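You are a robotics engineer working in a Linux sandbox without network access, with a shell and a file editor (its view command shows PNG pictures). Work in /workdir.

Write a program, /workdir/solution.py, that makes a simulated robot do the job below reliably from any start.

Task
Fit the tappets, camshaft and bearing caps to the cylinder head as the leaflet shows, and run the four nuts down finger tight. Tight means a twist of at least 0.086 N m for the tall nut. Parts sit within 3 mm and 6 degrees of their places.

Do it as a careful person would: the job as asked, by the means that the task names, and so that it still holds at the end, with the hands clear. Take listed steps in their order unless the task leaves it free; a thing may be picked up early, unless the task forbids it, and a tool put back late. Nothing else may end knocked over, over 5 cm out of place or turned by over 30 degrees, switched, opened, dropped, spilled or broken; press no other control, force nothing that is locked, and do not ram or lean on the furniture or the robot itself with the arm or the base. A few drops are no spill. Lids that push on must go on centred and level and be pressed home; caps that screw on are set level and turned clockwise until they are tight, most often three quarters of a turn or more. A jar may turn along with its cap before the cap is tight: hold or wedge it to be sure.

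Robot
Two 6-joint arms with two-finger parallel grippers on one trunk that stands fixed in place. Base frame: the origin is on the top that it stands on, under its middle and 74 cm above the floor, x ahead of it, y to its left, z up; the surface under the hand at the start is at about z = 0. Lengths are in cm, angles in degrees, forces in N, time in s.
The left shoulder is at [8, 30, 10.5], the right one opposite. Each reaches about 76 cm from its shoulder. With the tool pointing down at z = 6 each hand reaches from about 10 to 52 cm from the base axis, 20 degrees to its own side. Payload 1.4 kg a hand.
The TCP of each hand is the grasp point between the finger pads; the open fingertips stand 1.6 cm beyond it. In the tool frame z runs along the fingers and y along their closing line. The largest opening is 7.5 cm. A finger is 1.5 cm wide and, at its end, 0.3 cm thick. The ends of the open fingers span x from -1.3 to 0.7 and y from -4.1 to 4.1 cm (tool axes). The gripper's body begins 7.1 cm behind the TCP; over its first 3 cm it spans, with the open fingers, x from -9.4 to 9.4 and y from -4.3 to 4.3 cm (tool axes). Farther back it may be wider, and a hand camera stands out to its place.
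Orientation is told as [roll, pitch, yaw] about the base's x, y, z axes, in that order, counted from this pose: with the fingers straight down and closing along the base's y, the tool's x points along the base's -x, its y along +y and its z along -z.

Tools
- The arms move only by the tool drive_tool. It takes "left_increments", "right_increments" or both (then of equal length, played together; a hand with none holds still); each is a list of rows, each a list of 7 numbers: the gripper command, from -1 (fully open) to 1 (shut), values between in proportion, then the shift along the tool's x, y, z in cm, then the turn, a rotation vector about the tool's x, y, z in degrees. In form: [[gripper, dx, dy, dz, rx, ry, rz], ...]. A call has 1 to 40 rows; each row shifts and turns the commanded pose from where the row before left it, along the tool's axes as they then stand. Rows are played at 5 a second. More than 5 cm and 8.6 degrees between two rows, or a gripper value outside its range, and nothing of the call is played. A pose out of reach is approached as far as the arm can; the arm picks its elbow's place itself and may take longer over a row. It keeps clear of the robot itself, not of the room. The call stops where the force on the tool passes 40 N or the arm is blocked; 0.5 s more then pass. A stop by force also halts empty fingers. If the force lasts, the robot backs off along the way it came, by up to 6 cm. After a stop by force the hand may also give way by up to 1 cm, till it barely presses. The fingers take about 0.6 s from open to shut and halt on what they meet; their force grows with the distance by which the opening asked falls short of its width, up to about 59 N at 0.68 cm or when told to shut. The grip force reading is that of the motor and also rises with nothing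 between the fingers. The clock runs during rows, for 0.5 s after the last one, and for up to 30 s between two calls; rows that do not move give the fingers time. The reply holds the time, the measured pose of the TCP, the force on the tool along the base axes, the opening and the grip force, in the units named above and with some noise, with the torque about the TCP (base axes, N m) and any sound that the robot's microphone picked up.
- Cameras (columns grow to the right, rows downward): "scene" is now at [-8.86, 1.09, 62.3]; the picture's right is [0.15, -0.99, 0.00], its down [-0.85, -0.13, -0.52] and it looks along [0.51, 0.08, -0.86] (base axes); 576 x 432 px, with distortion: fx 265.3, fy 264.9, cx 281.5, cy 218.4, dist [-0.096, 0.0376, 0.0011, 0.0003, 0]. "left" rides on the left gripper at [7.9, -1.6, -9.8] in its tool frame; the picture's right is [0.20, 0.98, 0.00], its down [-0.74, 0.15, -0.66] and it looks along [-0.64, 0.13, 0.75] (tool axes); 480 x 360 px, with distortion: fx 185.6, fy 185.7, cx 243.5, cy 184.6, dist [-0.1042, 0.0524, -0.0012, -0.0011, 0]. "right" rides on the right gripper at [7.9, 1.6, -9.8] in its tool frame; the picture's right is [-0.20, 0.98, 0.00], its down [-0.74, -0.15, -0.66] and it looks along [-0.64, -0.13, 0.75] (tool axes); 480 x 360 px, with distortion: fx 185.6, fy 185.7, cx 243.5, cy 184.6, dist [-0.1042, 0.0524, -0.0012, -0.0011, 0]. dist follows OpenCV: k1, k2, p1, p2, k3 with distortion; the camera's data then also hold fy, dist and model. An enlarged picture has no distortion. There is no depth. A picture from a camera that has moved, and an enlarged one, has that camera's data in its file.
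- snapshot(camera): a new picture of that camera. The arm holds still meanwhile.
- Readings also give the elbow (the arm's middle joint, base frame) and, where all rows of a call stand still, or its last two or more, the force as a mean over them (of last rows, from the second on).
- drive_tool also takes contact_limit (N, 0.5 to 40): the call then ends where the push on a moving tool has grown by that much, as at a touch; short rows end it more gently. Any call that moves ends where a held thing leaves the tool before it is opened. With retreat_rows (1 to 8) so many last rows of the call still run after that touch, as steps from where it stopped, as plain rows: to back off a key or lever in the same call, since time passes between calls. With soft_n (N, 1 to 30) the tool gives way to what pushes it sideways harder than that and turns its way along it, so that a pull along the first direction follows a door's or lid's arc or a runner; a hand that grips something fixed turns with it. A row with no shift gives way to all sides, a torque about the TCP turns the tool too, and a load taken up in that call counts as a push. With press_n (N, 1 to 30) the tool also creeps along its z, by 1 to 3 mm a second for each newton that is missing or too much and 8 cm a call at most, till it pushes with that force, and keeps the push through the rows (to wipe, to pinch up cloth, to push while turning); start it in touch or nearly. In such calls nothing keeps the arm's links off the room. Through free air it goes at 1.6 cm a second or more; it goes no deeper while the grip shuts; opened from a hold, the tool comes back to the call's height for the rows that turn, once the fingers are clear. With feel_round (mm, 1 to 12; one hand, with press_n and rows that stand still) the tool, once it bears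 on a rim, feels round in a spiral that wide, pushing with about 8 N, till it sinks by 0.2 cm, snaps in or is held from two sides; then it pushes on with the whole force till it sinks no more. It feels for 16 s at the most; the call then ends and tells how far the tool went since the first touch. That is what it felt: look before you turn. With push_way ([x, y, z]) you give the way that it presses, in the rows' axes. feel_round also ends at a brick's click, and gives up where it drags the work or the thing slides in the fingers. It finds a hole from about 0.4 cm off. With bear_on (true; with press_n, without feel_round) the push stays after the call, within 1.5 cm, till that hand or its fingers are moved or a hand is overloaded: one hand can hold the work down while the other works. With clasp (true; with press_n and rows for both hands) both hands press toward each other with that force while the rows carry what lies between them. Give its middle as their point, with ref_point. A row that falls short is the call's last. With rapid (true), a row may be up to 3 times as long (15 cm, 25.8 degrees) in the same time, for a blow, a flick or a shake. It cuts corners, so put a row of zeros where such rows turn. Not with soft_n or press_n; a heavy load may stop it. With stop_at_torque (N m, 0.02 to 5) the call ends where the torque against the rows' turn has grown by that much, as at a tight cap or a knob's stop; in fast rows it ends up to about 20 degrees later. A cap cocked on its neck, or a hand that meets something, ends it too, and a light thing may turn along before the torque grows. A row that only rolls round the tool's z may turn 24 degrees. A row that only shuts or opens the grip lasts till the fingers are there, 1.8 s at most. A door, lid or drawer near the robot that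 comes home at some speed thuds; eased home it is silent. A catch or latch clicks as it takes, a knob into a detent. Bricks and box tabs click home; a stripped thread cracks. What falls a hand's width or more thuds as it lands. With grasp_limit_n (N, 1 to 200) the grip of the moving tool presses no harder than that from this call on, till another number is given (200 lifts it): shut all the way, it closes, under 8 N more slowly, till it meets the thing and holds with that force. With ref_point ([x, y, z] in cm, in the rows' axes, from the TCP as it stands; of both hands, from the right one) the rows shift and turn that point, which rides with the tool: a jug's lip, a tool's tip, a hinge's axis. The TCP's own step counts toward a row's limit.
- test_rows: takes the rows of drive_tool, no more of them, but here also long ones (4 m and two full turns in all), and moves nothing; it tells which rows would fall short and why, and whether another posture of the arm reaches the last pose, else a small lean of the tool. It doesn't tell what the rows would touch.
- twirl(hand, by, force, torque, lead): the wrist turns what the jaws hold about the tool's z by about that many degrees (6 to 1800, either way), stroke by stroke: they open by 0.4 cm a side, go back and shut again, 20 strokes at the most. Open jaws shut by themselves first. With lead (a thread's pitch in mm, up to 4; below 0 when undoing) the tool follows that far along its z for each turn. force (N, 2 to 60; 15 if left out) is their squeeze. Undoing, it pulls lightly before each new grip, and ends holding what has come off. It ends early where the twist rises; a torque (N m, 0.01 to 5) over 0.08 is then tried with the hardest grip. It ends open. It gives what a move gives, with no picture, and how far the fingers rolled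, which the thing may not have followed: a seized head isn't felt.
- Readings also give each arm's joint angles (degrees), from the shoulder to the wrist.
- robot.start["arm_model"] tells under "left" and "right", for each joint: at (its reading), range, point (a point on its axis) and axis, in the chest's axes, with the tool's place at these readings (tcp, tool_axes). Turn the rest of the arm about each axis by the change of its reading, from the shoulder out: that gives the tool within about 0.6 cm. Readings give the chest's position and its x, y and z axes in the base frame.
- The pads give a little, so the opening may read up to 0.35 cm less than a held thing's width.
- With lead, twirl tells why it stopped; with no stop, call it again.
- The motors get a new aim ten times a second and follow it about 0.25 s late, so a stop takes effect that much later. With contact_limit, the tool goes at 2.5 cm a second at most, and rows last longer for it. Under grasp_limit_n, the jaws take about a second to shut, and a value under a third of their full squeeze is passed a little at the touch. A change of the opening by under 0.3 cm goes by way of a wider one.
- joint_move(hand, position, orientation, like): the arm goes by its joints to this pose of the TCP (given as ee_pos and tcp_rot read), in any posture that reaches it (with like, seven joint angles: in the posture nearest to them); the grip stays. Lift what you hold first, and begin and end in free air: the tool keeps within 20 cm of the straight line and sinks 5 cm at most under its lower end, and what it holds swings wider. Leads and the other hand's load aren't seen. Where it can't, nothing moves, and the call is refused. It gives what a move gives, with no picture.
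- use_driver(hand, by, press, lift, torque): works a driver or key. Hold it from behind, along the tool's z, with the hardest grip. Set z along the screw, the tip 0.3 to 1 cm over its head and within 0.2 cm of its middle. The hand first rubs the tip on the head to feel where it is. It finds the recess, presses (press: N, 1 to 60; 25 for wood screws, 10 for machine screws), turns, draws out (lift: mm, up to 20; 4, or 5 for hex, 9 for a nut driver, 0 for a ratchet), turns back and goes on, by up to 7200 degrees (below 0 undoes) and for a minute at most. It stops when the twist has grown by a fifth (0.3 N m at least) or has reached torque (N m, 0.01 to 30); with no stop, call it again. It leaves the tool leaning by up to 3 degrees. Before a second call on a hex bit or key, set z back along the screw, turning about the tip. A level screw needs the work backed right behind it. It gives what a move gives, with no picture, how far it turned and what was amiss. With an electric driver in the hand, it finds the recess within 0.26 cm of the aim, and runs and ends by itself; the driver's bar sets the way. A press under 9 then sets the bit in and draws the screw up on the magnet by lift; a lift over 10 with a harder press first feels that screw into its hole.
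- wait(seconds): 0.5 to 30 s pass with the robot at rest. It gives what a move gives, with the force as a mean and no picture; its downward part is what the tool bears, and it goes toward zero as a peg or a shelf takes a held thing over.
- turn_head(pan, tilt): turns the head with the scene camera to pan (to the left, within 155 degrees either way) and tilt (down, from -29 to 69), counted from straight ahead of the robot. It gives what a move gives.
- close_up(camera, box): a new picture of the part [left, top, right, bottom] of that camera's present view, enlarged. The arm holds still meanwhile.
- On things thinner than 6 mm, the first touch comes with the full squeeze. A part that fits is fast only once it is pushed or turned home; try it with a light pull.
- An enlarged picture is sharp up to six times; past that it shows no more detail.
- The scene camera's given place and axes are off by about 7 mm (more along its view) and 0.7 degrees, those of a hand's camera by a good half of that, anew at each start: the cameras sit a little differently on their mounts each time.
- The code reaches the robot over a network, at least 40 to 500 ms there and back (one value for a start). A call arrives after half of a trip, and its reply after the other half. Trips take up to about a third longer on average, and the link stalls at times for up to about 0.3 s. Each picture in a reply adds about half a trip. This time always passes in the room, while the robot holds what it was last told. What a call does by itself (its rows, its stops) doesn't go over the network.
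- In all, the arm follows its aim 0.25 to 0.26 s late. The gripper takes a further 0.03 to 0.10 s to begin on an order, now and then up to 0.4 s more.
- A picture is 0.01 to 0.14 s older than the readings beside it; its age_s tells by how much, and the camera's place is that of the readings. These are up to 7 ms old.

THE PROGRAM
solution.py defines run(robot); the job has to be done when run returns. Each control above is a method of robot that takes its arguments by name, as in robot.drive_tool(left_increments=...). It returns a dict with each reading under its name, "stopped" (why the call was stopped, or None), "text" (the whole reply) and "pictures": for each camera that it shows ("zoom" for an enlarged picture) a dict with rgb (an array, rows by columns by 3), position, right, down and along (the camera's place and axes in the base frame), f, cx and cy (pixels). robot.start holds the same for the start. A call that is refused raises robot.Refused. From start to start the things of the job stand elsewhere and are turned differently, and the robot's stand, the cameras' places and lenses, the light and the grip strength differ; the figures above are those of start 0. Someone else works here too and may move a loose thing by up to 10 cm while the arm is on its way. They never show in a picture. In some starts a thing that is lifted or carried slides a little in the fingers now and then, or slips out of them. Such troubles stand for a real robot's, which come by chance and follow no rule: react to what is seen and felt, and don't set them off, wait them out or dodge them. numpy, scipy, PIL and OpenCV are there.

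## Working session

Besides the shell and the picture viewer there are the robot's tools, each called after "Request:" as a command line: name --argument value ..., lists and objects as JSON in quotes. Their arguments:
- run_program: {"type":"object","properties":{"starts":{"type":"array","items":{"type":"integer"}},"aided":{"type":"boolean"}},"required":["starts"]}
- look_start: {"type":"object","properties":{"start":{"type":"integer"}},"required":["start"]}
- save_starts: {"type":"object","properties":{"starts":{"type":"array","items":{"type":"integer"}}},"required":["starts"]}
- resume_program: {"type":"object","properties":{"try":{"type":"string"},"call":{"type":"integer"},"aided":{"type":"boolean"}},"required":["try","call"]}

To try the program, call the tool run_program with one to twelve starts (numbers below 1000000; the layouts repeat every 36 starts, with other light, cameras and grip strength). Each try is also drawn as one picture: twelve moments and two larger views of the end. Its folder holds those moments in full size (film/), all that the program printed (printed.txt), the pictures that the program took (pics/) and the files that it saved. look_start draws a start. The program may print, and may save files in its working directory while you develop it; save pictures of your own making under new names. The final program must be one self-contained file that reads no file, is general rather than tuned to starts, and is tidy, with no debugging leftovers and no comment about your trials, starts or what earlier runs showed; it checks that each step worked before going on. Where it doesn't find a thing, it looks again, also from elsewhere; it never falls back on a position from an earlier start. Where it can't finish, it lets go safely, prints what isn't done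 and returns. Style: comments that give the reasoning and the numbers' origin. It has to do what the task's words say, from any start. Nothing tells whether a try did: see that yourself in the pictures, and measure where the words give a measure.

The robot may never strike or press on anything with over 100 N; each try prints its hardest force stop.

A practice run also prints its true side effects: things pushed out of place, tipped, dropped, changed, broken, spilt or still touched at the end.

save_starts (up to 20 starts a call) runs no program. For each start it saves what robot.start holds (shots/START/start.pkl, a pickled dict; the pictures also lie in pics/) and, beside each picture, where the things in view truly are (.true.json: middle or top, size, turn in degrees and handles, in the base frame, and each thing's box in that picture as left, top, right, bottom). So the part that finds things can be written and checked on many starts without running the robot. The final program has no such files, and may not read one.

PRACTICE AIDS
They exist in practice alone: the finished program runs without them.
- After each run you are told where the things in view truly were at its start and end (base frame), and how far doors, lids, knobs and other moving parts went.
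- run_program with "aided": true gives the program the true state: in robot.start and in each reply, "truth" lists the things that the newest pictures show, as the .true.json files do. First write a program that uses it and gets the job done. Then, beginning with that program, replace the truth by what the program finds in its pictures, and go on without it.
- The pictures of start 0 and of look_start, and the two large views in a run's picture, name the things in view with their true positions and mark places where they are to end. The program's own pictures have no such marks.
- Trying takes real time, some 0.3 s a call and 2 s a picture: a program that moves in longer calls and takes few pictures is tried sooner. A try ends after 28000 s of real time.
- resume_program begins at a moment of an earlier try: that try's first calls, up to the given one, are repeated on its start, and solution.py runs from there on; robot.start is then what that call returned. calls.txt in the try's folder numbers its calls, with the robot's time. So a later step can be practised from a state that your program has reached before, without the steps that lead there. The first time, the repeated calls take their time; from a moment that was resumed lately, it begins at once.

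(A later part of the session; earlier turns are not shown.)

```bash
cd /workdir && cat src/c_models.py src/d_chain.py
```

```text
# ---------------------------------------------------------------- the things, as measured in close-ups (cm)

DECK, RIM, TOWER_TOP, STUD_TOP = 6.0, 7.3, 9.92, 12.98  # heights on the head above the mat
TOWER_Y, STUD_X, STUD_RADIUS = 6.0, 2.8, 0.49
BORES = {-9.6: 1.228, -2.4: 1.477, 2.4: 1.477, 9.6: 1.228}  # place along the head: radius
REST = pose((13.0, -1.0, 3.7))  # where the wooden rest holds the camshaft, in the head's axes


class Head:
    """Origin on the mat between the middle bores, y toward the black slot, the ports toward -x."""

    def __init__(self):
        self.solids = [box((-5.5, 5.5), (-11.2, 14.0), (0, 5.0)), box((-4.4, 4.4), (-12.3, 15.1), (0, 5.0))]
        for y in (-TOWER_Y, TOWER_Y):
            self.solids.append(box((-4.08, 4.08), (y - 1.07, y + 1.07), (5, TOWER_TOP - 1.16)))
            for s in (-1, 1):
                self.solids.append(box((s * 1.16, s * 4.08), (y - 1.07, y + 1.07), (5, TOWER_TOP)))
                self.solids.append(drum((s * STUD_X, y, TOWER_TOP), (s * STUD_X, y, STUD_TOP), STUD_RADIUS))
        # What also stands in a hand's way: deck, plate with its bolts, ports and the rings round the bores.
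        self.plate = box((-6, 6), (-15, 17.5), (0, 0.7))
        self.bulk = self.solids[2:] + [self.plate, box((-5.6, 5.6), (-12.4, 15.2), (0, 5.1)),
                                       box((-4.9, 4.9), (-11.8, 14.6), (0, DECK))]
        self.bulk += [drum((x, y, 0), (x, y, 1.4), 0.9, 8) for x in (-4.6, 4.6) for y in (-13.7, 16.3)]
        self.bulk += [box((-7.0, 0), (y - 2, y + 2), (0, 5.1)) for y in (-7.2, 7.2)]
        self.bulk += [drum((0, y, DECK), (0, y, RIM), r + 0.55) for y, r in BORES.items()]

    def edges(self, eye):
        e = Edges()
        plate = [(-6.03, -15), (5.9, -15), (5.9, 17.47), (-6.03, 17.47)]
        e.prism(plate, 0.11, 0.7, eye, RED, None, 0.63, 0.3)
        for x in (-5.595, 5.54):
            e.line((x, -10.4, 5.04), (x, 13.2, 5.04), -x * X, ANY, 0.63)  # body
        for y in (-12.39, 15.19):
            e.line((-3.6, y, 5.04), (3.6, y, 5.04), -y * Y, ANY, 0.63)  # body
        slot = [(-3.49, 12.11), (3.45, 12.11), (3.45, 13.89), (-3.49, 13.89)]
        e.prism(slot, DECK, DECK + 0.01, eye, DARK, DARK, 0.37, 0.15)
        for y, r in BORES.items():
            e.circle((0, y, RIM), r, DARK, 32)  # bore
            e.circle((0, y, RIM), r + 0.545, ANY, 24)  # boss
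        for y, s in itertools.product((-TOWER_Y, TOWER_Y), (-1, 1)):
            top = [(s * x, y + 1.085 * w, TOWER_TOP) for x, w in ((1.14, -1), (4.075, -1), (4.075, 1), (1.14, 1))]
            for i, corner in enumerate(top):
                e.line(corner, top[i - 1], X, ANY, 0.37)  # tower
            for corner in top[1:3]:
                e.line((*corner[:2], DECK + 0.3), corner, X, ANY, 0.47)  # tower
            foot = np.array([s * STUD_X, y, 0])
            e.flanks(foot + (TOWER_TOP + 0.2) * Z, foot + (STUD_TOP - 0.2) * Z, STUD_RADIUS, eye, ANY, 0.31)  # stud
            e.circle(foot + STUD_TOP * Z, 0.393, ANY, 12)  # stud top
        return e


TOOL_DOWN = np.diag([-1.0, 1.0, -1.0])
FINGER_TIP, FINGER_FRONT = 1.525, 0.624
# The hand may lean as far as the gripper's body (one way) and its camera (the other) stay off the mat.
LEANS = np.array([0, 8, 15, 22, 30, 38, -8, -15, -22, -30])


def pinch(lean, at):
    """A tool pose that closes along y, its hand leaning toward its camera, the fingertips reaching down to `at`."""
    R = about(Y, -lean) @ TOOL_DOWN
    return pose(np.add(at, 0.6 * abs(np.sin(np.radians(lean))) * Z) - R @ [0.04, 0, FINGER_TIP], R)


def yaws(step, span=360):
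    return np.array([flat_pose(0, 0, 0, yaw) for yaw in range(0, span, step)])


def plain(model):
    """The model as seen against metal or the fingers, where its outline has no green to go by."""
    twin = copy.copy(model)
    twin.outline = ANY if model.outline is NOT_GREEN else model.outline
    return twin


class Grips:
    """The tool's poses on a part (`holds`), how unwelcome each is, the part's `width` between the fingers,
    and the `turns` of the part that give as good a hold again."""

    def __init__(self, holds, efforts, width, turns):
        self.holds, self.efforts = np.array(holds), np.broadcast_to(efforts, len(holds))
        self.width, self.turns = width, np.array(turns)


def grips_from_above(points, width, turns):
    """Across an upright part, the fingertips reaching down to one of the points."""
    holds = [pinch(lean, point) for point in points for lean in LEANS]
    return Grips(holds, np.resize(np.abs(LEANS) / 30, len(holds)), width, turns)


def grips_all_round(point, depth, width, turns, rolls=(0,)):
    """From any side, the fingertips going `depth` past a point. They close along y, turned about x by the rolls."""
    ways = itertools.product(rolls, range(-180, 180, 6))
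    holds = [pose(point, about(X, roll) @ about(Y, angle)) @ pinch(0, -depth * Z) for roll, angle in ways]
    return Grips(holds, 0.0, width, turns)


def grips_by_ends(middle, depth, width, period):
    """Along the axis of a part that looks the same after a turn by `period` degrees about it."""
    ways = itertools.product(range(0, period, 6), (-90, 90))
    holds = [pose(middle, about(Z, angle) @ about(X, side)) @ pinch(0, -depth * Z) for angle, side in ways]
    return Grips(holds, 0.0, width, yaws(period))


def on_floor(model, R):
    """A model turned by R, with its lowest point on the mat."""
    return pose(-(corners_of(model.solids) @ R.T)[:, 2].min() * Z, R)


# A part's model also has `lies`: its resting poses on the mat, upright first, each with the yaw after which it
# repeats; `waits`: the lies in which it may be left on its way to the head; and the `flips` that turn it over and
# leave it much the same outline. Its `righting` lists the ways to deal with it once it has toppled, the best first:
# the grips, the poses in which to let go (each with the lie that it then falls into), and lies for a stop.


class Tappet:
    """Origin in the middle of its foot, z up. The foot has the wider chamfer, and the top carries a thin disc."""

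    height, top, foot_chamfer, top_chamfer = 2.6, 2.57, 0.1, 0.055

    def __init__(self, name, radius):
        self.name, self.radius = name, radius
        self.solids = [drum((0, 0, 0), (0, 0, self.height), radius)]
        self.outline = ANY  # its polished side mirrors the mat
        self.middle, self.length = self.height / 2 * Z, 4.0
        self.grips = grips_from_above([(0, 0, 1.1), (0, 0, 1.55)], 2 * radius, yaws(15))
        # High up only if need be; and its tilt shows poorly where the camera looks along its axis.
        self.grips.efforts = self.grips.efforts + np.repeat([0, 4], len(LEANS)) + np.tile(LEANS < -10, 2)
        self.flips = [pose(self.height * Z, about(Y, 180))]
        self.lies = [(np.eye(4), 0), (on_floor(self, about(Y, 90)), 360), (self.flips[0], 0)]
        self.waits = [np.eye(4)]

    def righting(self, T):
        """Out of a tight spot it is first taken by its ends, and out of a bore by what stands out of that.

        The hand can't swing through a full right angle near the mat, so the tappet is let go while still tilted,
        by less than would tip it back (42 degrees for the small one).
        """
        stand, side = [(on_floor(self, about(Y, tilt)), np.eye(4)) for tilt in (0, 10, 18, 26)], self.lies[1][0]
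        return [(grips_all_round(self.middle, 0.75, 2 * self.radius, yaws(15)), stand, [side]),
                (grips_by_ends(self.middle, 0.3, self.height, 12), [(side, side)], [side]),
                (grips_all_round(self.middle + 0.6 * T[2, 2] * Z, 0.35, 2 * self.radius, yaws(15)), stand, [side])]

    def edges(self, eye):
        e, r = Edges(), self.radius
        e.flanks(0.25 * Z, (self.top - 0.2) * Z, r, eye, ANY, 0.15)

        def facing(out):
            return out @ eye > r

        for z, inward, chamfer in ((0.0, 1, self.foot_chamfer), (self.top, -1, self.top_chamfer)):
            e.circle((z + inward * chamfer) * Z, r, ANY, 40, keep=facing)  # shoulder
            if (z - eye[2]) * inward > 0:
                e.circle(z * Z, r - chamfer, ANY, 40)  # end
        if eye[2] > self.top:  # the large one's disc is as bright as its top, so only the step on the near side shows
            e.circle(self.height * Z, r - 0.295, ANY, 36, keep=facing if r > 1.3 else None)  # disc
        return e


class Nut:
    """Origin in the middle of its foot, z up, two flats facing y."""

    name, height, across, hole = "nut", 1.4, 1.7, 0.528

    def __init__(self):
        self.corners = ring_points((0, 0, 0), self.across / np.sqrt(3), 6)
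        self.solids = [Solid(np.r_[self.corners, self.corners + self.height * Z])]
        self.outline = BRASS
        self.middle, self.length = self.height / 2 * Z, 2.5
        self.grips = grips_from_above([(0, 0, 0.35)], self.across, yaws(60))
        self.lies = [(np.eye(4), 60), (on_floor(self, about(X, 90)), 180)]
        self.waits, self.flips = [np.eye(4)], []

    def righting(self, T):
        """On its side it shows its corners to the fingers. Either face may come up."""
        stand = [(on_floor(self, about(Y, face + tilt)), np.eye(4)) for face in (0, 180) for tilt in (0, 10, 18, 26)]
        side = self.lies[1][0]
        return [(grips_all_round(self.middle, 0.45, self.across + 0.15, yaws(30)), stand, [side]),
                (grips_by_ends(self.middle, 0.3, self.height, 60), [(side, side)], [side])]

    def edges(self, eye):
        e = Edges()
        e.prism(self.corners[:, :2], 0, self.height, eye, self.outline, ANY, 0.12)
        if not 0 <= eye[2] <= self.height:
            e.circle(self.height * (eye[2] > 0) * Z, self.hole, ANY, 20)
        return e


class Cap:
    """Origin in the middle of its foot, z up, x through both holes."""

    name, height, length, width, hole, arch = "cap", 1.8, 8.15, 2.19, 0.55, 1.13

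    def __init__(self):
        self.solids = [box((-self.length / 2, self.length / 2), (-self.width / 2, self.width / 2), (0, self.height))]
        self.outline = NOT_GREEN
        self.middle = self.height / 2 * Z
        # Beside the arch, for the camshaft's collars leave the fingers no room in the middle.
        self.grips = grips_from_above([(-2.5, 0, 0.45), (2.3, 0, 0.45)], self.width, yaws(180))
        self.flips = [pose(self.middle, about(X, roll)) @ pose(-self.middle) for roll in (90, 180, 270)]
        ways = ((X, 0, 180), (X, 90, 360), (X, 180, 180), (Y, 90, 360))
        self.lies = [(on_floor(self, about(axis, angle)), period) for axis, angle, period in ways]
        self.waits = [np.eye(4)]

    def righting(self, T):
        """Too long to be gripped by its ends, it is stood on one of them, and laid down from there."""
        upright, side, back, end = (lie for lie, _ in self.lies)
        wide, narrow = (grips_all_round(self.middle + 2.7 * X, depth, width, yaws(180), (roll, roll + 180))
                        for depth, width, roll in ((0.4, self.width, 0), (0.55, self.height, 90)))
        for grips in (wide, narrow):  # not with the fingers reaching all along it
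            grips.efforts = np.where(grips.holds[:, 0, 2] < 0.6, 0.0, np.inf)
        return [(wide, [(upright, upright)], [end, back]), (narrow, [(end, end)], [side])]

    def edges(self, eye):
        a, b = self.length / 2, self.width / 2
        e = Edges()
        e.prism([(-a, -b), (a, -b), (a, b), (-a, b)], 0, self.height, eye, self.outline, ANY, 0.23)
        e.drop(lambda p: (np.abs(p[:, 0]) < self.arch + 0.1) & (p[:, 2] < 0.1))
        if abs(eye[1]) > b:
            e.circle((0, np.sign(eye[1]) * b, 0), self.arch, ANY, 36, Y, keep=lambda out: out[:, 2] > 0.1)
        if eye[2] < 0:
            for x in (-self.arch, self.arch):
                e.line((x, 0.1 - b, 0), (x, b - 0.1, 0), X, ANY, 0.15)  # groove
        if not 0 <= eye[2] <= self.height:
            for x in (-STUD_X, STUD_X):
                e.circle((x, 0, self.height * (eye[2] > 0)), self.hole, ANY, 20)
        return e


class Camshaft:
    """Origin on its axis midway between the journals, y toward the sprocket, the noses up to either side."""

    name, weight, weight_at = "camshaft", 5.3, 2 * Y  # newtons
    shaft, journal, collar, heel, sprocket = 0.89, 1.1, 1.465, 1.345, 2.75  # radii
    tail, wheel, half_journal, half_lobe, collar_out = -10.85, (12.75, 13.25), 1.2, 0.6, 1.41
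    nose, nose_out = 0.55, 1.39  # the radius of a lobe's nose, and its middle's distance from the axis
    lobes = {-9.6: -70, -2.4: 70, 2.4: -70, 9.6: 70}  # place: the nose's angle from upright

    def __init__(self):
        self.solids = [drum(self.tail * Y, 13.4 * Y, self.shaft), drum(*np.outer(self.wheel, Y), self.sprocket)]
        self.solids += [drum((y - self.half_journal) * Y, (y + self.half_journal) * Y, self.journal)
                        for y in (-TOWER_Y, TOWER_Y)]
        self.collars = [TOWER_Y - self.collar_out, TOWER_Y + self.collar_out]
        self.solids += [drum((y - 0.12) * Y, (y + 0.12) * Y, self.collar - 0.03) for y in self.collars]
        self.profiles = [self.profile(y, angle) for y, angle in self.lobes.items()]
        self.solids += [Solid(np.r_[points[::2] - self.half_lobe * Y, points[::2] + self.half_lobe * Y])
                        for points, _ in self.profiles]
        self.outline = NOT_GREEN
        # On the bare shaft between the middle lobes, from any side and either way round.
        # The more the hand leans, the farther on its tips go, to keep the fingers' edges off both lobes.
        ways = list(itertools.product(range(-180, 180, 10), (-90, 90), (10, 17, 25, 35)))
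        holds = [pose(R=about(Y, roll) @ about(Z, yaw)) @ pinch(lean, (lean / 20 - 1, 0, -0.8))
                 for roll, yaw, lean in ways]
        self.grips = Grips(holds, [abs(lean - 17) / 30 for _, _, lean in ways], 2 * self.shaft, [np.eye(4)])
        self.middle, self.length = Y, 24.3
        self.lies, self.flips = [(self.on_mat(0), 360)], []
        # It stays put in any roll that has the round back of its last lobe on the mat, and the next one's nose off it.
        self.waits = [self.on_mat(roll) for roll in (*range(-50, 85, 22), 140, 160, 180)]

    def on_mat(self, roll):
        """On the mat it rests on its sprocket and its last lobe."""
        low = -(self.profiles[0][0] @ about(Y, roll)[2]).min()
        slope = (self.sprocket - low) / (self.wheel[0] + 9.6)
        return pose((low + 9.6 * slope) * Z, turn(slope * X) @ about(Y, roll))

    def profile(self, y, angle):
        """Points round a lobe and their outward directions: heel, flank, nose, flank."""
        flank = np.arccos((self.heel - self.nose) / self.nose_out)
        angles = np.r_[np.linspace(flank, 2 * np.pi - flank, 22), [-flank] * 3,
                       np.linspace(-flank, flank, 8), [flank] * 3]
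        out = np.c_[np.sin(angles), 0 * angles, np.cos(angles)]
        share = np.r_[[0] * 22, 0.25, 0.5, 0.75, [1] * 8, 0.75, 0.5, 0.25][:, None]
        points = (1 - share) * self.heel * out + share * (self.nose_out * Z + self.nose * out)
        return y * Y + points @ about(Y, angle).T, out @ about(Y, angle).T

    def edges(self, eye):
        e = Edges()

        def facing(out):
            return out @ eye > self.collar

        e.flanks((self.tail + 0.2) * Y, self.wheel[0] * Y, self.shaft, eye, self.outline, 0.3)
        for y in (-TOWER_Y, TOWER_Y):
            e.flanks((y - 1) * Y, (y + 1) * Y, self.journal, eye, self.outline, 0.2)
        for side in (-1, 1):
            e.circle((side * self.half_journal - TOWER_Y) * Y, self.journal, ANY, 24, Y, facing)  # journal end
        for y in self.collars:
            e.circle((y + 0.045 * np.sign(y - eye[1])) * Y, self.collar, ANY, 30, Y, facing)
        for points, out in self.profiles:
            lit = ((eye - points) * out).sum(1)
            for end in (-self.half_lobe, self.half_lobe):
                seen = (lit > 0) | ((eye[1] - points[0, 1] - end) * end > 0)
                e.add(points[seen] + end * Y, np.cross(Y, out[seen]), -out[seen], ANY)  # lobe end
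            for i in np.flatnonzero(lit * np.roll(lit, 1) < 0):
                p = (points[i] * lit[i - 1] - points[i - 1] * lit[i]) / (lit[i - 1] - lit[i])
                e.line(p - 0.45 * Y, p + 0.45 * Y, -out[i], self.outline, 0.149)  # lobe side
        return e


def rest_solids():
    """The wooden rest in the head's axes: a bolted board and two blocks with cheeks."""
    solids = [box((-3.2, 3.2), (-8, 8), (-3.7, -2.5))]
    for y in (-TOWER_Y, TOWER_Y):
        solids.append(box((-2.3, 2.3), (y - 0.7, y + 0.7), (-3.7, -1.15)))
        solids += [box((s * 1.2, s * 2.3), (y - 0.7, y + 0.7), (-3.7, 0.0)) for s in (-1, 1)]
    return moved(solids, REST)


class Leaflet:
    """A card that leans back over its foot. Origin under its middle, the printed side toward -x."""

    width, depth, height, ridge = 42.0, 19.3, 26.5, 5.0

    def __init__(self):
        w, d = self.width / 2, self.depth / 2
        self.solids = [Solid([(x, y, z) for y in (-w, w) for x, z in ((-d, 0), (d, 0), (self.ridge, self.height))])]

    def edges(self, eye):
        w, d = self.width / 2, self.depth / 2
        e = Edges()
        e.line((-d, -w, 0), (-d, w, 0), Z, BRIGHT, 1.0)  # foot
        e.line((self.ridge, -w, self.height), (self.ridge, w, self.height), -Z, BRIGHT, 1.0)
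        for s in (-1, 1):
            e.line((-d, s * w, 0), (self.ridge, s * w, self.height), -s * Y, BRIGHT, 0.7)  # side
        return e


# Cross-sections of a finger in the tool's axes: z, x of its slanting back edge, thickness.
FINGER = np.array([(FINGER_TIP, -0.55, 0.29), (-1.0, -2.7, 0.75), (-3.0, -4.6, 1.55), (-5.0, -8.0, 2.6),
                   (-5.9, -9.4, 2.7), (-6.7, -9.4, 2.7)])


class Fingers:
    """Both fingers at an opening, in the tool's axes."""

    def __init__(self, opening):
        self.half = opening / 2
        self.solids = []
        self.screens = [Solid([(x, s * (self.half + y), z) for z, back, thick in FINGER[i:i + 2]
                               for x in (back, FINGER_FRONT) for y in (0, thick)])
                        for s in (-1, 1) for i in range(len(FINGER) - 1)]

    def edges(self, eye):
        e = Edges()
        for s in (-1, 1):
            def stretch(a, b, inner, start, end, n):
                a, b = (np.array([x, s * (self.half + y), z]) for x, y, z in (a, b))
                e.add(a + np.linspace(start, end, n)[:, None] * (b - a), unit(b - a), inner, DARK)

            stretch((FINGER_FRONT, 0.29, 1.5), (FINGER_FRONT, 0.618, -0.3), -s * Y, 0.2, 0.9, 10)
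            stretch((FINGER_FRONT, 0.407, -0.3), (FINGER_FRONT, 2.175, -4.5), -s * Y, 0.25, 0.8, 16)
            stretch((FINGER_FRONT, 0.1, FINGER_TIP), (FINGER_FRONT, 0.25, FINGER_TIP), -Z, 0.2, 0.8, 3)
            if s * eye[1] < self.half - 0.3:
                stretch((-0.5, 0.006, 1.6), (-2.7, 0.046, -1.0), X, 0.15, 0.9, 12)
                stretch((0.7, 0.006, FINGER_TIP), (-0.5, 0.006, FINGER_TIP), -Z, 0.2, 0.7, 5)
        return e


# ---------------------------------------------------------------- kinematics

REAL_JOINTS = [0, 1, 3, 4, 5, 6]  # the third of the seven readings has no axis


def spin(axis, degrees):
    """Rotation matrices about axis 0, 1 or 2 for an array of angles."""
    a = np.radians(degrees)
    R = np.zeros(np.shape(a) + (3, 3))
    i, j = (axis + 1) % 3, (axis + 2) % 3
    R[..., axis, axis] = 1
    R[..., i, i] = R[..., j, j] = np.cos(a)
    R[..., j, i] = np.sin(a)
    R[..., i, j] = -np.sin(a)
    return R


def poses(p, R):
    T = np.zeros(np.broadcast_shapes(p.shape[:-1], R.shape[:-2]) + (4, 4))
    T[..., :3, :3], T[..., :3, 3], T[..., 3, 3] = R, p, 1
    return T


class Chain:
    """One arm: a turntable, three hinges in one upright plane, a sideways hinge and a roll.

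    The lengths come from the robot's own arm model. All methods take arrays of postures or poses.
    One arm's readings count some joints the other way round; here both count alike.
    """

    def __init__(self, start, side):
        model = start["arm_model"][side]
        at, points, axes, limits = (np.array(model[key], float)[REAL_JOINTS]
                                    for key in ("at", "point", "axis", "range"))
        points += start["chest position"]
        tool_axes = np.array(model["tool_axes"], float)
        sense = np.sign([axes[0, 2], 1, 1, 1, axes[4] @ tool_axes[0], axes[5] @ tool_axes[2]])
        middle = np.array([0, 0, 0, 0, 90, 0])
        at = middle + sense * (at - middle)
        self.limits = np.sort(middle + sense * (limits.T - middle), axis=0).T
        self.base = np.r_[points[0, :2], 0]
        shoulder, elbow, wrist, side_hinge = (points[1:5] - self.base) @ spin(2, at[0])
        self.shoulder = shoulder * [1, 0, 1]
        self.upper, self.fore = np.linalg.norm(elbow - shoulder), np.linalg.norm(wrist - elbow)
        self.bend = at[1] + at[2] - yaw_of((wrist - elbow)[[2, 0]])
        self.neck = (side_hinge - wrist) @ spin(1, at[1:4].sum())[:, 2]
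        self.reach = np.zeros(3)
        bare = self.tool(at)
        self.reach = (np.add(model["tcp"], start["chest position"]) - bare[:3, 3]) @ bare[:3, :3]

    def frame(self, q):
        """Shoulder, elbow, wrist hinge and wrist centre, and the tool's axes."""
        q = np.asarray(q, float)
        table = spin(2, q[..., 0])
        upper = q[..., 1]
        neck = upper + q[..., 2] + q[..., 3]
        joints = [self.base + table @ self.shoulder]
        for length, tilt in ((self.upper, upper), (self.fore, upper + q[..., 2] - self.bend), (self.neck, neck)):
            joints.append(joints[-1] + length * (table @ spin(1, tilt))[..., 2])
        R = table @ spin(1, neck - 180) @ TOOL_DOWN @ spin(0, q[..., 4] - 90) @ spin(2, q[..., 5])
        return np.stack(joints, -2), R

    def tool(self, q):
        joints, R = self.frame(q)
        return poses(joints[..., 3, :] + R @ self.reach, R)

    def solve(self, T):
        """The elbow-up posture for tool poses; not a number where the arm is too short."""
        R = T[..., :3, :3]
        centre = T[..., :3, 3] - R @ self.reach - self.base
        table = np.degrees(np.arctan2(centre[..., 1], centre[..., 0]))
        R = spin(2, -table) @ R
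        neck = np.degrees(np.arctan2(R[..., 0, 2], R[..., 2, 2])) % 360
        R = TOOL_DOWN @ spin(1, 180 - neck) @ R
        sideways = 90 + np.degrees(np.arctan2(-R[..., 1, 2], R[..., 2, 2]))
        roll = np.degrees(np.arctan2(-R[..., 0, 1], R[..., 0, 0]))
        out = np.hypot(centre[..., 0], centre[..., 1]) - self.shoulder[0] - self.neck * np.sin(np.radians(neck))
        up = centre[..., 2] - self.shoulder[2] - self.neck * np.cos(np.radians(neck))
        with np.errstate(invalid="ignore"):
            knee = np.arccos((out ** 2 + up ** 2 - self.upper ** 2 - self.fore ** 2) / (2 * self.upper * self.fore))
        upper = np.degrees(np.arctan2(out, up)
                           - np.arctan2(self.fore * np.sin(knee), self.upper + self.fore * np.cos(knee)))
        elbow = np.degrees(knee) + self.bend
        return np.stack([table, upper, elbow, neck - upper - elbow, sideways, roll], -1)

    def room(self, q):
        """Degrees left to the nearest joint limit."""
        return np.nan_to_num(np.minimum(q - self.limits[:, 0], self.limits[:, 1] - q).min(-1), nan=-99)

    def jacobian(self, q):
        """Shift (cm) and turn (rad) of the tool in base axes for a radian of each joint, 6 x 6."""
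        joints, R = self.frame(q)
        hinge = spin(2, q[0])[:, 1]
        axes = np.array([Z, hinge, hinge, hinge, (R @ spin(2, -q[5]))[:, 0], R[:, 2]])
        points = np.array([self.base, *joints, joints[3]])
        return np.r_[np.cross(axes, joints[3] + R @ self.reach - points).T, axes.T]


def read_pose(reply, side):
    R = Rotation.from_euler("xyz", reply[side + "_tcp_rot"], degrees=True).as_matrix() @ TOOL_DOWN
    return pose(reply[side + "_ee_pos"], R)
```

```bash
cd /workdir && cat src/e_arm.py
```

```text
# ---------------------------------------------------------------- the arm: its bulk and its motion

class Trouble(Exception):
    """A step did not work out; whoever catches it looks again and tries anew."""


def finger_balls():
    """Balls (x, y, z, radius) that fill one finger, y counted from its inner face."""
    balls, z = [], FINGER_TIP - 0.15
    while z > FINGER[-1, 0]:
        back, thick = (np.interp(-z, -FINGER[:, 0], FINGER[:, i]) for i in (1, 2))
        r, step = thick / 2, max(0.4, 0.55 * thick)
        xs = np.linspace(back + r, FINGER_FRONT - r, 2 + int((FINGER_FRONT - back - thick) / step))
        balls += [(x, r, z, r) for x in xs]
        z -= step
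    return np.array(balls)


FINGER_BALLS = finger_balls()
# The gripper's plate and motor, and the camera on its stalk, from the robot's description.
HAND_BALLS = np.array([(x, y, -8.7, 2.0) for x in (-7.6, -5.3, -3, -0.7) for y in (-2.6, 0, 2.6)]
                      + [(-4.4, 0, z, 3.4) for z in (-11.5, -14, -16.6)]
                      + [(x, 0, -12, 1.8) for x in (0.5, 3, 5.5)])
CAMERA_RADIUS, LINK_RADIUS = 2.4, 3.8


def balls_of(model, step=0.45):
    """Points (x, y, z, 0) spread over the edges of a model's solids."""
    points = []
    for solid in model.solids:
        for face in ConvexHull(solid.corners).simplices:
            for a, b in itertools.combinations(solid.corners[face], 2):
                points += list(np.linspace(a, b, 2 + int(np.linalg.norm(b - a) / step)))
    points = np.array(points)
    points = points[np.unique(np.floor(points / step), axis=0, return_index=True)[1]]
    return np.c_[points, np.zeros(len(points))]


def clearance(centres, radii, solids, floor=0.0, enough=3.0):
    """For each row of balls the least gap to the solids and the level `floor`, counted up to `enough`."""
    flat = centres.reshape(-1, 3)
    gaps = np.minimum(centres[..., 2] - radii - floor, enough).ravel()
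    radii = np.broadcast_to(radii, centres.shape[:-1]).ravel()
    rise = flat[:, 2] - radii - enough
    order = np.argsort(rise)
    for solid in solids:
        low, high = solid.corners.min(0), solid.corners.max(0)
        near = order[:np.searchsorted(rise, high[2], sorter=order)]
        for axis in (1, 0):
            near = near[np.abs(flat[near, axis] - (low[axis] + high[axis]) / 2)
                        < (high[axis] - low[axis]) / 2 + radii[near] + enough]
        if len(near):
            outside = np.linalg.norm(np.maximum(np.maximum(low - flat[near], flat[near] - high), 0), axis=1)
            inside = solid.distance(flat[near])
            distance = np.where(outside > 0, np.maximum(outside, inside), inside)
            gaps[near] = np.minimum(gaps[near], distance - radii[near])
    return gaps.reshape(centres.shape[:-1]).min(-1)


def way_of(corners):
    """Postures from corner to corner, without the first, at most 1.5 cm apart at the hand."""
    return np.concatenate([np.linspace(a, b, 2 + int(np.abs((b - a) * LEVERS).sum() / 1.5))[1:]
                           for a, b in zip(corners, corners[1:])])


def apart(q, other):
    """Roughly by how many cm postures differ from another."""
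    return np.linalg.norm((q - other) * LEVERS, axis=-1)


def drawn_back(T, distance):
    """Tool poses moved as nearly upward as they can be without a finger brushing what lies between the two."""
    way = unit(Z - T[..., 2:3, 1] * T[..., :3, 1])
    return poses(T[..., :3, 3] + distance * way, T[..., :3, :3])


LEVERS = np.radians([40, 35, 30, 22, 17, 10])  # cm that the hand's far parts move for a degree of each joint
FRICTION = np.array([0.22, 0.62, 0.5, 0.3, 0.38, 0.35])  # degrees by which each joint trails its command
PLAY = np.array([0.135, 0, 0, 0, 0.035, 0.04])  # degrees by which a link trails its motor; weight holds the others
STIFFNESS = np.array([80, 80, 80, 10, 10, 10]) * 100 * np.pi / 180  # N cm for a degree off the command
WIDEST = 7.5


class Arm:
    """One arm. Postures are in motor degrees; tool poses are true ones, as far as the calibration knows."""

    def __init__(self, robot, side):
        self.robot, self.side = robot, side
        self.chain = Chain(robot.start, side)
        self.q = self.first_q = self.chain.solve(read_pose(robot.start, side))
        self.play = np.zeros(6)
        self.note(robot.start)
        self.aim = self.q.copy()  # the commanded posture, which the robot keeps but does not tell
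        self.asked, self.left_over = WIDEST, np.eye(4)
        self.told_mount = inv(read_pose(robot.start, side)) @ View(robot.start["pictures"][side]).read
        self.mount = self.told_mount
        self.errors = np.zeros(13)  # six joint offsets, the give of four joints under the hand's weight, a shift
        self.load = None  # the balls of a held thing, in the tool's axes
        self.weight, self.weight_at = 0.0, np.zeros(3)
        self.adrift = False  # a stop has made the command uncertain
        self.snags = []  # postures in which a grasp has lately failed

    def note_pose(self, T):
        q = self.chain.solve(T)
        self.q, self.play = q, np.clip(self.play - (q - self.q), -PLAY, PLAY)

    def note(self, reply):
        self.note_pose(read_pose(reply, self.side))
        self.opening = reply[self.side + "_opening"]

    def bent(self, q, errors=None):
        """The true joint angles at motor angles q."""
        errors = self.errors if errors is None else errors
        joints, R = self.chain.frame(q)
        hand = joints[..., 3, :] + 6 * R[..., 2]
        hinge = spin(2, q[..., 0])[..., 1]
        axes = np.stack([hinge, hinge, hinge, (R @ spin(2, -q[..., 5]))[..., 0]], -2)
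        levers = (np.cross(hand[..., None, :] - joints, -Z) * axes).sum(-1)
        true = q + errors[:6]
        true[..., 1:5] += errors[6:10] * levers
        return true

    def tool(self, q=None, errors=None):
        errors = self.errors if errors is None else errors
        return pose(errors[10:]) @ self.chain.tool(self.bent(self.q + self.play if q is None else q, errors))

    def posture(self, T):
        q = true = self.chain.solve(pose(-self.errors[10:]) @ T)
        for _ in range(2):
            q = true - (self.bent(q) - q)
        return q

    def balls(self, q, opening, load=None):
        """Centres (postures x balls x 3) and radii of the balls that fill the hand, and centres along the arm."""
        fingers = [FINGER_BALLS * [1, s, 1, 1] + [0, s * opening / 2, 0, 0] for s in (-1, 1)]
        own = np.concatenate(fingers + [HAND_BALLS, [np.r_[self.mount[:3, 3], CAMERA_RADIUS]]]
                             + ([] if load is None else [load]))
        joints, R = self.chain.frame(self.bent(np.atleast_2d(q)))
        joints += self.errors[10:]
        hand = joints[:, 3:] + (own[:, :3] + self.chain.reach) @ R.transpose(0, 2, 1)
        links = [np.linspace(joints[:, i], joints[:, i + 1], n, axis=1) for i, n in ((0, 6), (1, 7), (2, 2))]
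        return hand, own[:, 3], np.concatenate(links, 1)

    def gaps(self, q, solids, opening=None, load=None, tips=0.0):
        """For each posture the least gap to the solids and the mat, and from the hand to its own arm.

        The fingertips and the load are credited with `tips` cm above the mat, where they are meant to come near it.
        """
        hand, radii, links = self.balls(q, self.opening if opening is None else opening, load)
        floor = np.where(radii < 0.4, -tips, 0.0)
        own = [self.chain.base + z * Z for z in (2, 6, 10)]
        own = np.concatenate([np.broadcast_to(own, (len(links), 3, 3)), links[:, :5]], 1)
        from_own = np.linalg.norm(hand[:, ::2, None] - own[:, None], axis=-1).min(-1) - radii[::2]
        return np.minimum.reduce([clearance(hand, radii, solids, floor), clearance(links[:, 2:], LINK_RADIUS, solids),
                                  from_own.min(-1) - LINK_RADIUS - 2.5])

    def solids(self, q=None):
        """This arm as others have to see it."""
        q = self.q if q is None else q
        joints = self.chain.frame(self.bent(q))[0] + self.errors[10:]
        T = self.tool(q)
        links = [drum(a - 4 * unit(b - a), b + 4 * unit(b - a), 4.8, 8) for a, b in zip(joints, joints[1:])]
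        hand = [box((-9.4, 1), (-6.5, 6.5), (-19, -5)), drum(self.mount[:3, 3] + X, (0, 0, -12), 2.6, 8)]
        foot = drum(self.chain.base, self.chain.base + 13 * Z, 5.5, 8)
        return [foot] + links + moved(hand + Fingers(self.opening).screens, T)

    def give(self, q, force, point=(0, 0, 0)):
        """Degrees by which the command must lead q for a point of the tool to bear with that force (N)."""
        arm = self.chain.tool(q)[:3, :3] @ np.asarray(point, float)
        return self.chain.jacobian(q).T @ np.r_[force, np.cross(arm, force)] / STIFFNESS

    def command(self, q):
        """The command that holds the arm at q with its load."""
        return q + self.give(q, self.weight * Z, self.weight_at) if self.weight else q

    def rows(self, postures, openings):
        """The rows through postures, and what their rounding leaves over. The robot counts in hundredths, and
        rows add up, so each row makes good the rounding of the one before."""
        tools, scale = self.chain.tool(np.array(postures)), np.r_[1, 1, 1, np.degrees([1, 1, 1])]
        T, rows = tools[0] @ self.left_over, []
        for target, opening in zip(tools[1:], openings):
            row = (gap(T, target) * scale).round(2)
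            T = nudge(T, row / scale)
            rows.append([float(1 - 2 * opening / WIDEST), *row.tolist()])
        return rows, inv(tools[-1]) @ T

    def barred(self, aims, opening):
        """The first posture on a way at which the robot's own guard against touching itself would halt, or None."""
        path = np.r_[[self.aim], way_of([self.aim, *aims])]
        path = path[np.linspace(0, len(path) - 1, min(len(path), 41)).round().astype(int)]
        reply = self.robot.test_rows(**{self.side + "_increments": self.rows(path, [opening] * len(path))[0]})
        short = re.search(r"row (\d+)", reply["text"])
        return path[int(short[1])] if short else None

    def drive(self, aims, openings=None, step=3.0, **options):
        """Play commanded postures, in rows of at most `step` cm. Tells whether the robot stopped early."""
        path, asked = [self.aim], []
        for i, aim in enumerate(aims):
            aim = np.clip(aim, self.chain.limits[:, 0] + 0.2, self.chain.limits[:, 1] - 0.2)
            self.asked = self.asked if openings is None else openings[i]
            for n in itertools.count(1):
                part = np.linspace(path[-1], aim, n + 1)
                T = self.chain.tool(part)
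                steps = np.array([gap(a, b) for a, b in zip(T, T[1:])]).reshape(-1, 2, 3)
                if (np.linalg.norm(steps, axis=-1) < (step, np.radians(8.4))).all():  # a row may turn by 8.6 degrees
                    break
            path += list(part[1:])
            asked += [self.asked] * n
        rows, self.left_over = self.rows(path, asked)
        for first in range(0, len(rows), 40):
            chunk = rows[first:first + 40]
            reply = self.robot.drive_tool(**{self.side + "_increments": chunk}, **options)
            self.note(reply)
            self.aim = path[first + len(chunk)]
            if reply["stopped"] or "out of reach" in reply["text"]:
                slipped = self.load is not None and "left the tool" in reply["text"]
                self.weight *= not slipped
                self.aim, self.adrift = self.command(self.q), True  # after a stop it lies about where the tool is
                if slipped:
                    raise Trouble("a part slipped out of the fingers")
                return True
        return False

    def aims_for(self, postures):
        """The commands for a move along postures: each joint's leads by its friction, so that it arrives."""
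        aims, before = [], self.q + self.play
        lead = np.clip(self.aim - self.command(before), -FRICTION, FRICTION)
        for q in postures:
            moves = np.abs(q - before) > 0.12
            lead = np.where(moves, (FRICTION + PLAY) * np.sign(q - before), 0.7 * lead)
            aims.append(self.command(q) + lead)
            before = np.where(moves, q, before)
        return aims

    def glide(self, postures, step=3.0, **options):
        return self.drive(self.aims_for(postures), step=step, **options)

    def straight(self, T, step=1.5, **options):
        """Move the tool in a straight line to T."""
        start = self.tool()
        d = gap(start, T)
        n = 1 + int(max(np.linalg.norm(d[:3]) / step, np.degrees(np.linalg.norm(d[3:])) / 6))
        postures = self.posture(np.array([nudge(start, d * (i + 1) / n) for i in range(n)]))
        if np.isnan(postures).any():
            raise Trouble("a straight move leaves the arm's reach")
        return self.glide(postures, step=2 * step, **options)

    def settle(self, T, tolerance=0.06, tries=4):
        """Come to rest at T in free air. A dying shake frees each joint from its friction."""
        q = self.posture(T)
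        if np.isnan(q).any():
            raise Trouble("a pose is out of the arm's reach")
        for _ in range(tries):
            rest = self.command(q)
            self.drive([rest + (-1) ** i * FRICTION * (2 - 0.17 * i) for i in range(8)] + [rest])
            # The arm now stands at its command, so a difference is an error in what we hold the command to be.
            off, self.play, self.adrift = self.q - q, np.zeros(6), False
            self.aim = self.aim + np.where(np.abs(off) > FRICTION, 0.9, 0.4) * off
            miss = self.tool()[:3, 3] - T[:3, 3]
            if np.linalg.norm(miss * [1, 1, 0.4]) < tolerance:
                break

    def land(self, T, tolerance=0.06, tries=5):
        """Come down onto T. The joints stop short by their friction, but by the same each time that they come
        from the same side: so back off and come again, with the miss taken off."""
        q = self.posture(T)
        back = self.posture(up(T, 0.7)) - q
        if np.isnan(back).any():
            raise Trouble("a pose is out of the arm's reach")
        back = np.where(back < 0, -1, 1) * np.maximum(np.abs(back), 0.5)
        lead = -np.sign(back) * (FRICTION + PLAY)
        for _ in range(tries):
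            rest = self.command(q)
            self.drive([rest + back - lead] * 2 + [rest + back / 2 + lead, rest + lead, rest + lead])
            lead -= 0.5 * (self.q + self.play - q)
            if np.linalg.norm((self.tool() - T)[:3, 3] * [1, 1, 0.15]) < tolerance:
                break

    def push(self, start, end, step=0.4, **options):
        """Go on as far as from one tool pose to the other, the command keeping its present lead."""
        d = gap(start, end)
        n = 1 + int(max(np.linalg.norm(d[:3]) / step, np.degrees(np.linalg.norm(d[3:])) / 6))
        postures = self.posture(np.array([nudge(start, d * i / n) for i in range(n + 1)]))
        if np.isnan(postures).any():
            raise Trouble("a straight move leaves the arm's reach")
        return self.drive(self.aim + postures[1:] - postures[0], **options)

    def lower(self, T):
        """Push down to the height of T. Where friction or a rim holds the tool back, the command goes on by up to
        7 mm, which is about 6 N. Tells how far above T the tool has stayed."""
        for most in (np.inf, 0.35, 0.35):
            above = self.tool()[2, 3] - T[2, 3]
            if above > 0.15:
                self.push(up(T, above), up(T, above - min(above, most)), 0.3)
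        return self.tool()[2, 3] - T[2, 3]

    def grip(self, opening, rows=4, **options):
        self.drive([self.aim] * rows, [opening] * rows, **options)

    def unload(self):
        """Leave the load's weight to what it rests on, or the hand would spring up as it opens."""
        if self.weight:
            bearing = self.command(self.q) - self.q
            self.weight = 0.0
            self.drive(np.linspace(self.aim, self.aim - bearing, 5))

    def route(self, goal, solids, margin=1.5, opening=None, onward=()):
        """Corner postures of a free way to the goal, or None. Near its ends it may be as tight as they are.

        The robot's guard has to allow it, and the postures `onward` too; where it halts one way, no other is tried.
        """
        start, rng, halts = self.q, np.random.default_rng(0), []
        ends = self.gaps(np.array([start, goal]), solids, opening, self.load)

        def free(corners):
            q, whole = way_of([start, *corners]), way_of([start, *corners, *onward])
            if any(apart(whole, halt).min() < min(2, apart(start, halt) / 2) for halt in halts):
                return False
            far = [np.abs((q - end) * LEVERS).sum(1) for end in (start, goal)]
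            need = np.minimum(margin, np.minimum(ends[0] + 0.1 * far[0], ends[1] + 0.1 * far[1]) - 0.25)
            if any((self.gaps(q[i::3], solids, opening, self.load) < need[i::3]).any() for i in range(min(3, len(q)))):
                return False
            halt = self.barred(self.aims_for([*corners, *onward]), self.asked if opening is None else opening)
            if halt is not None:
                halts.append(halt)
            return halt is None

        if free([goal]):
            return [goal]
        # Detours: two postures along the way, raised at the shoulder and otherwise varied.
        for spread in (0.5, 1.0, 2.0):
            share = np.sort(rng.choice([0, 0, 0.3, 0.5, 0.7, 1, 1], (150, 2)), axis=1)[..., None]
            change = rng.normal(0, spread, (150, 1, 6)) * [3, 6, 10, 12, 6, 12] - [0, 12 * spread, 0, 0, 0, 0]
            vias = start + share * (goal - start) + change + rng.normal(0, 3 * spread, (150, 2, 6))
            vias = np.clip(vias, self.chain.limits[:, 0] + 4, self.chain.limits[:, 1] - 4)
            vias = vias[self.gaps(vias.reshape(-1, 6), solids, opening, self.load).reshape(-1, 2).min(1) > margin]
            ways = [[a, b, goal] for a, b in vias]
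            for way in sorted(ways, key=lambda way: apart(np.array(way), [start, *way[:-1]]).sum()):
                if len(halts) < 20 and free(way):
                    return way
        return None

    def travel(self, goal, solids, margin=1.5, step=3.5):
        way = None if np.isnan(goal).any() else self.route(goal, solids, margin)
        if way is None:
            raise Trouble(f"no free way for the {self.side} arm")
        if self.glide(way, step):
            raise Trouble(f"the {self.side} arm was stopped on its way")
```

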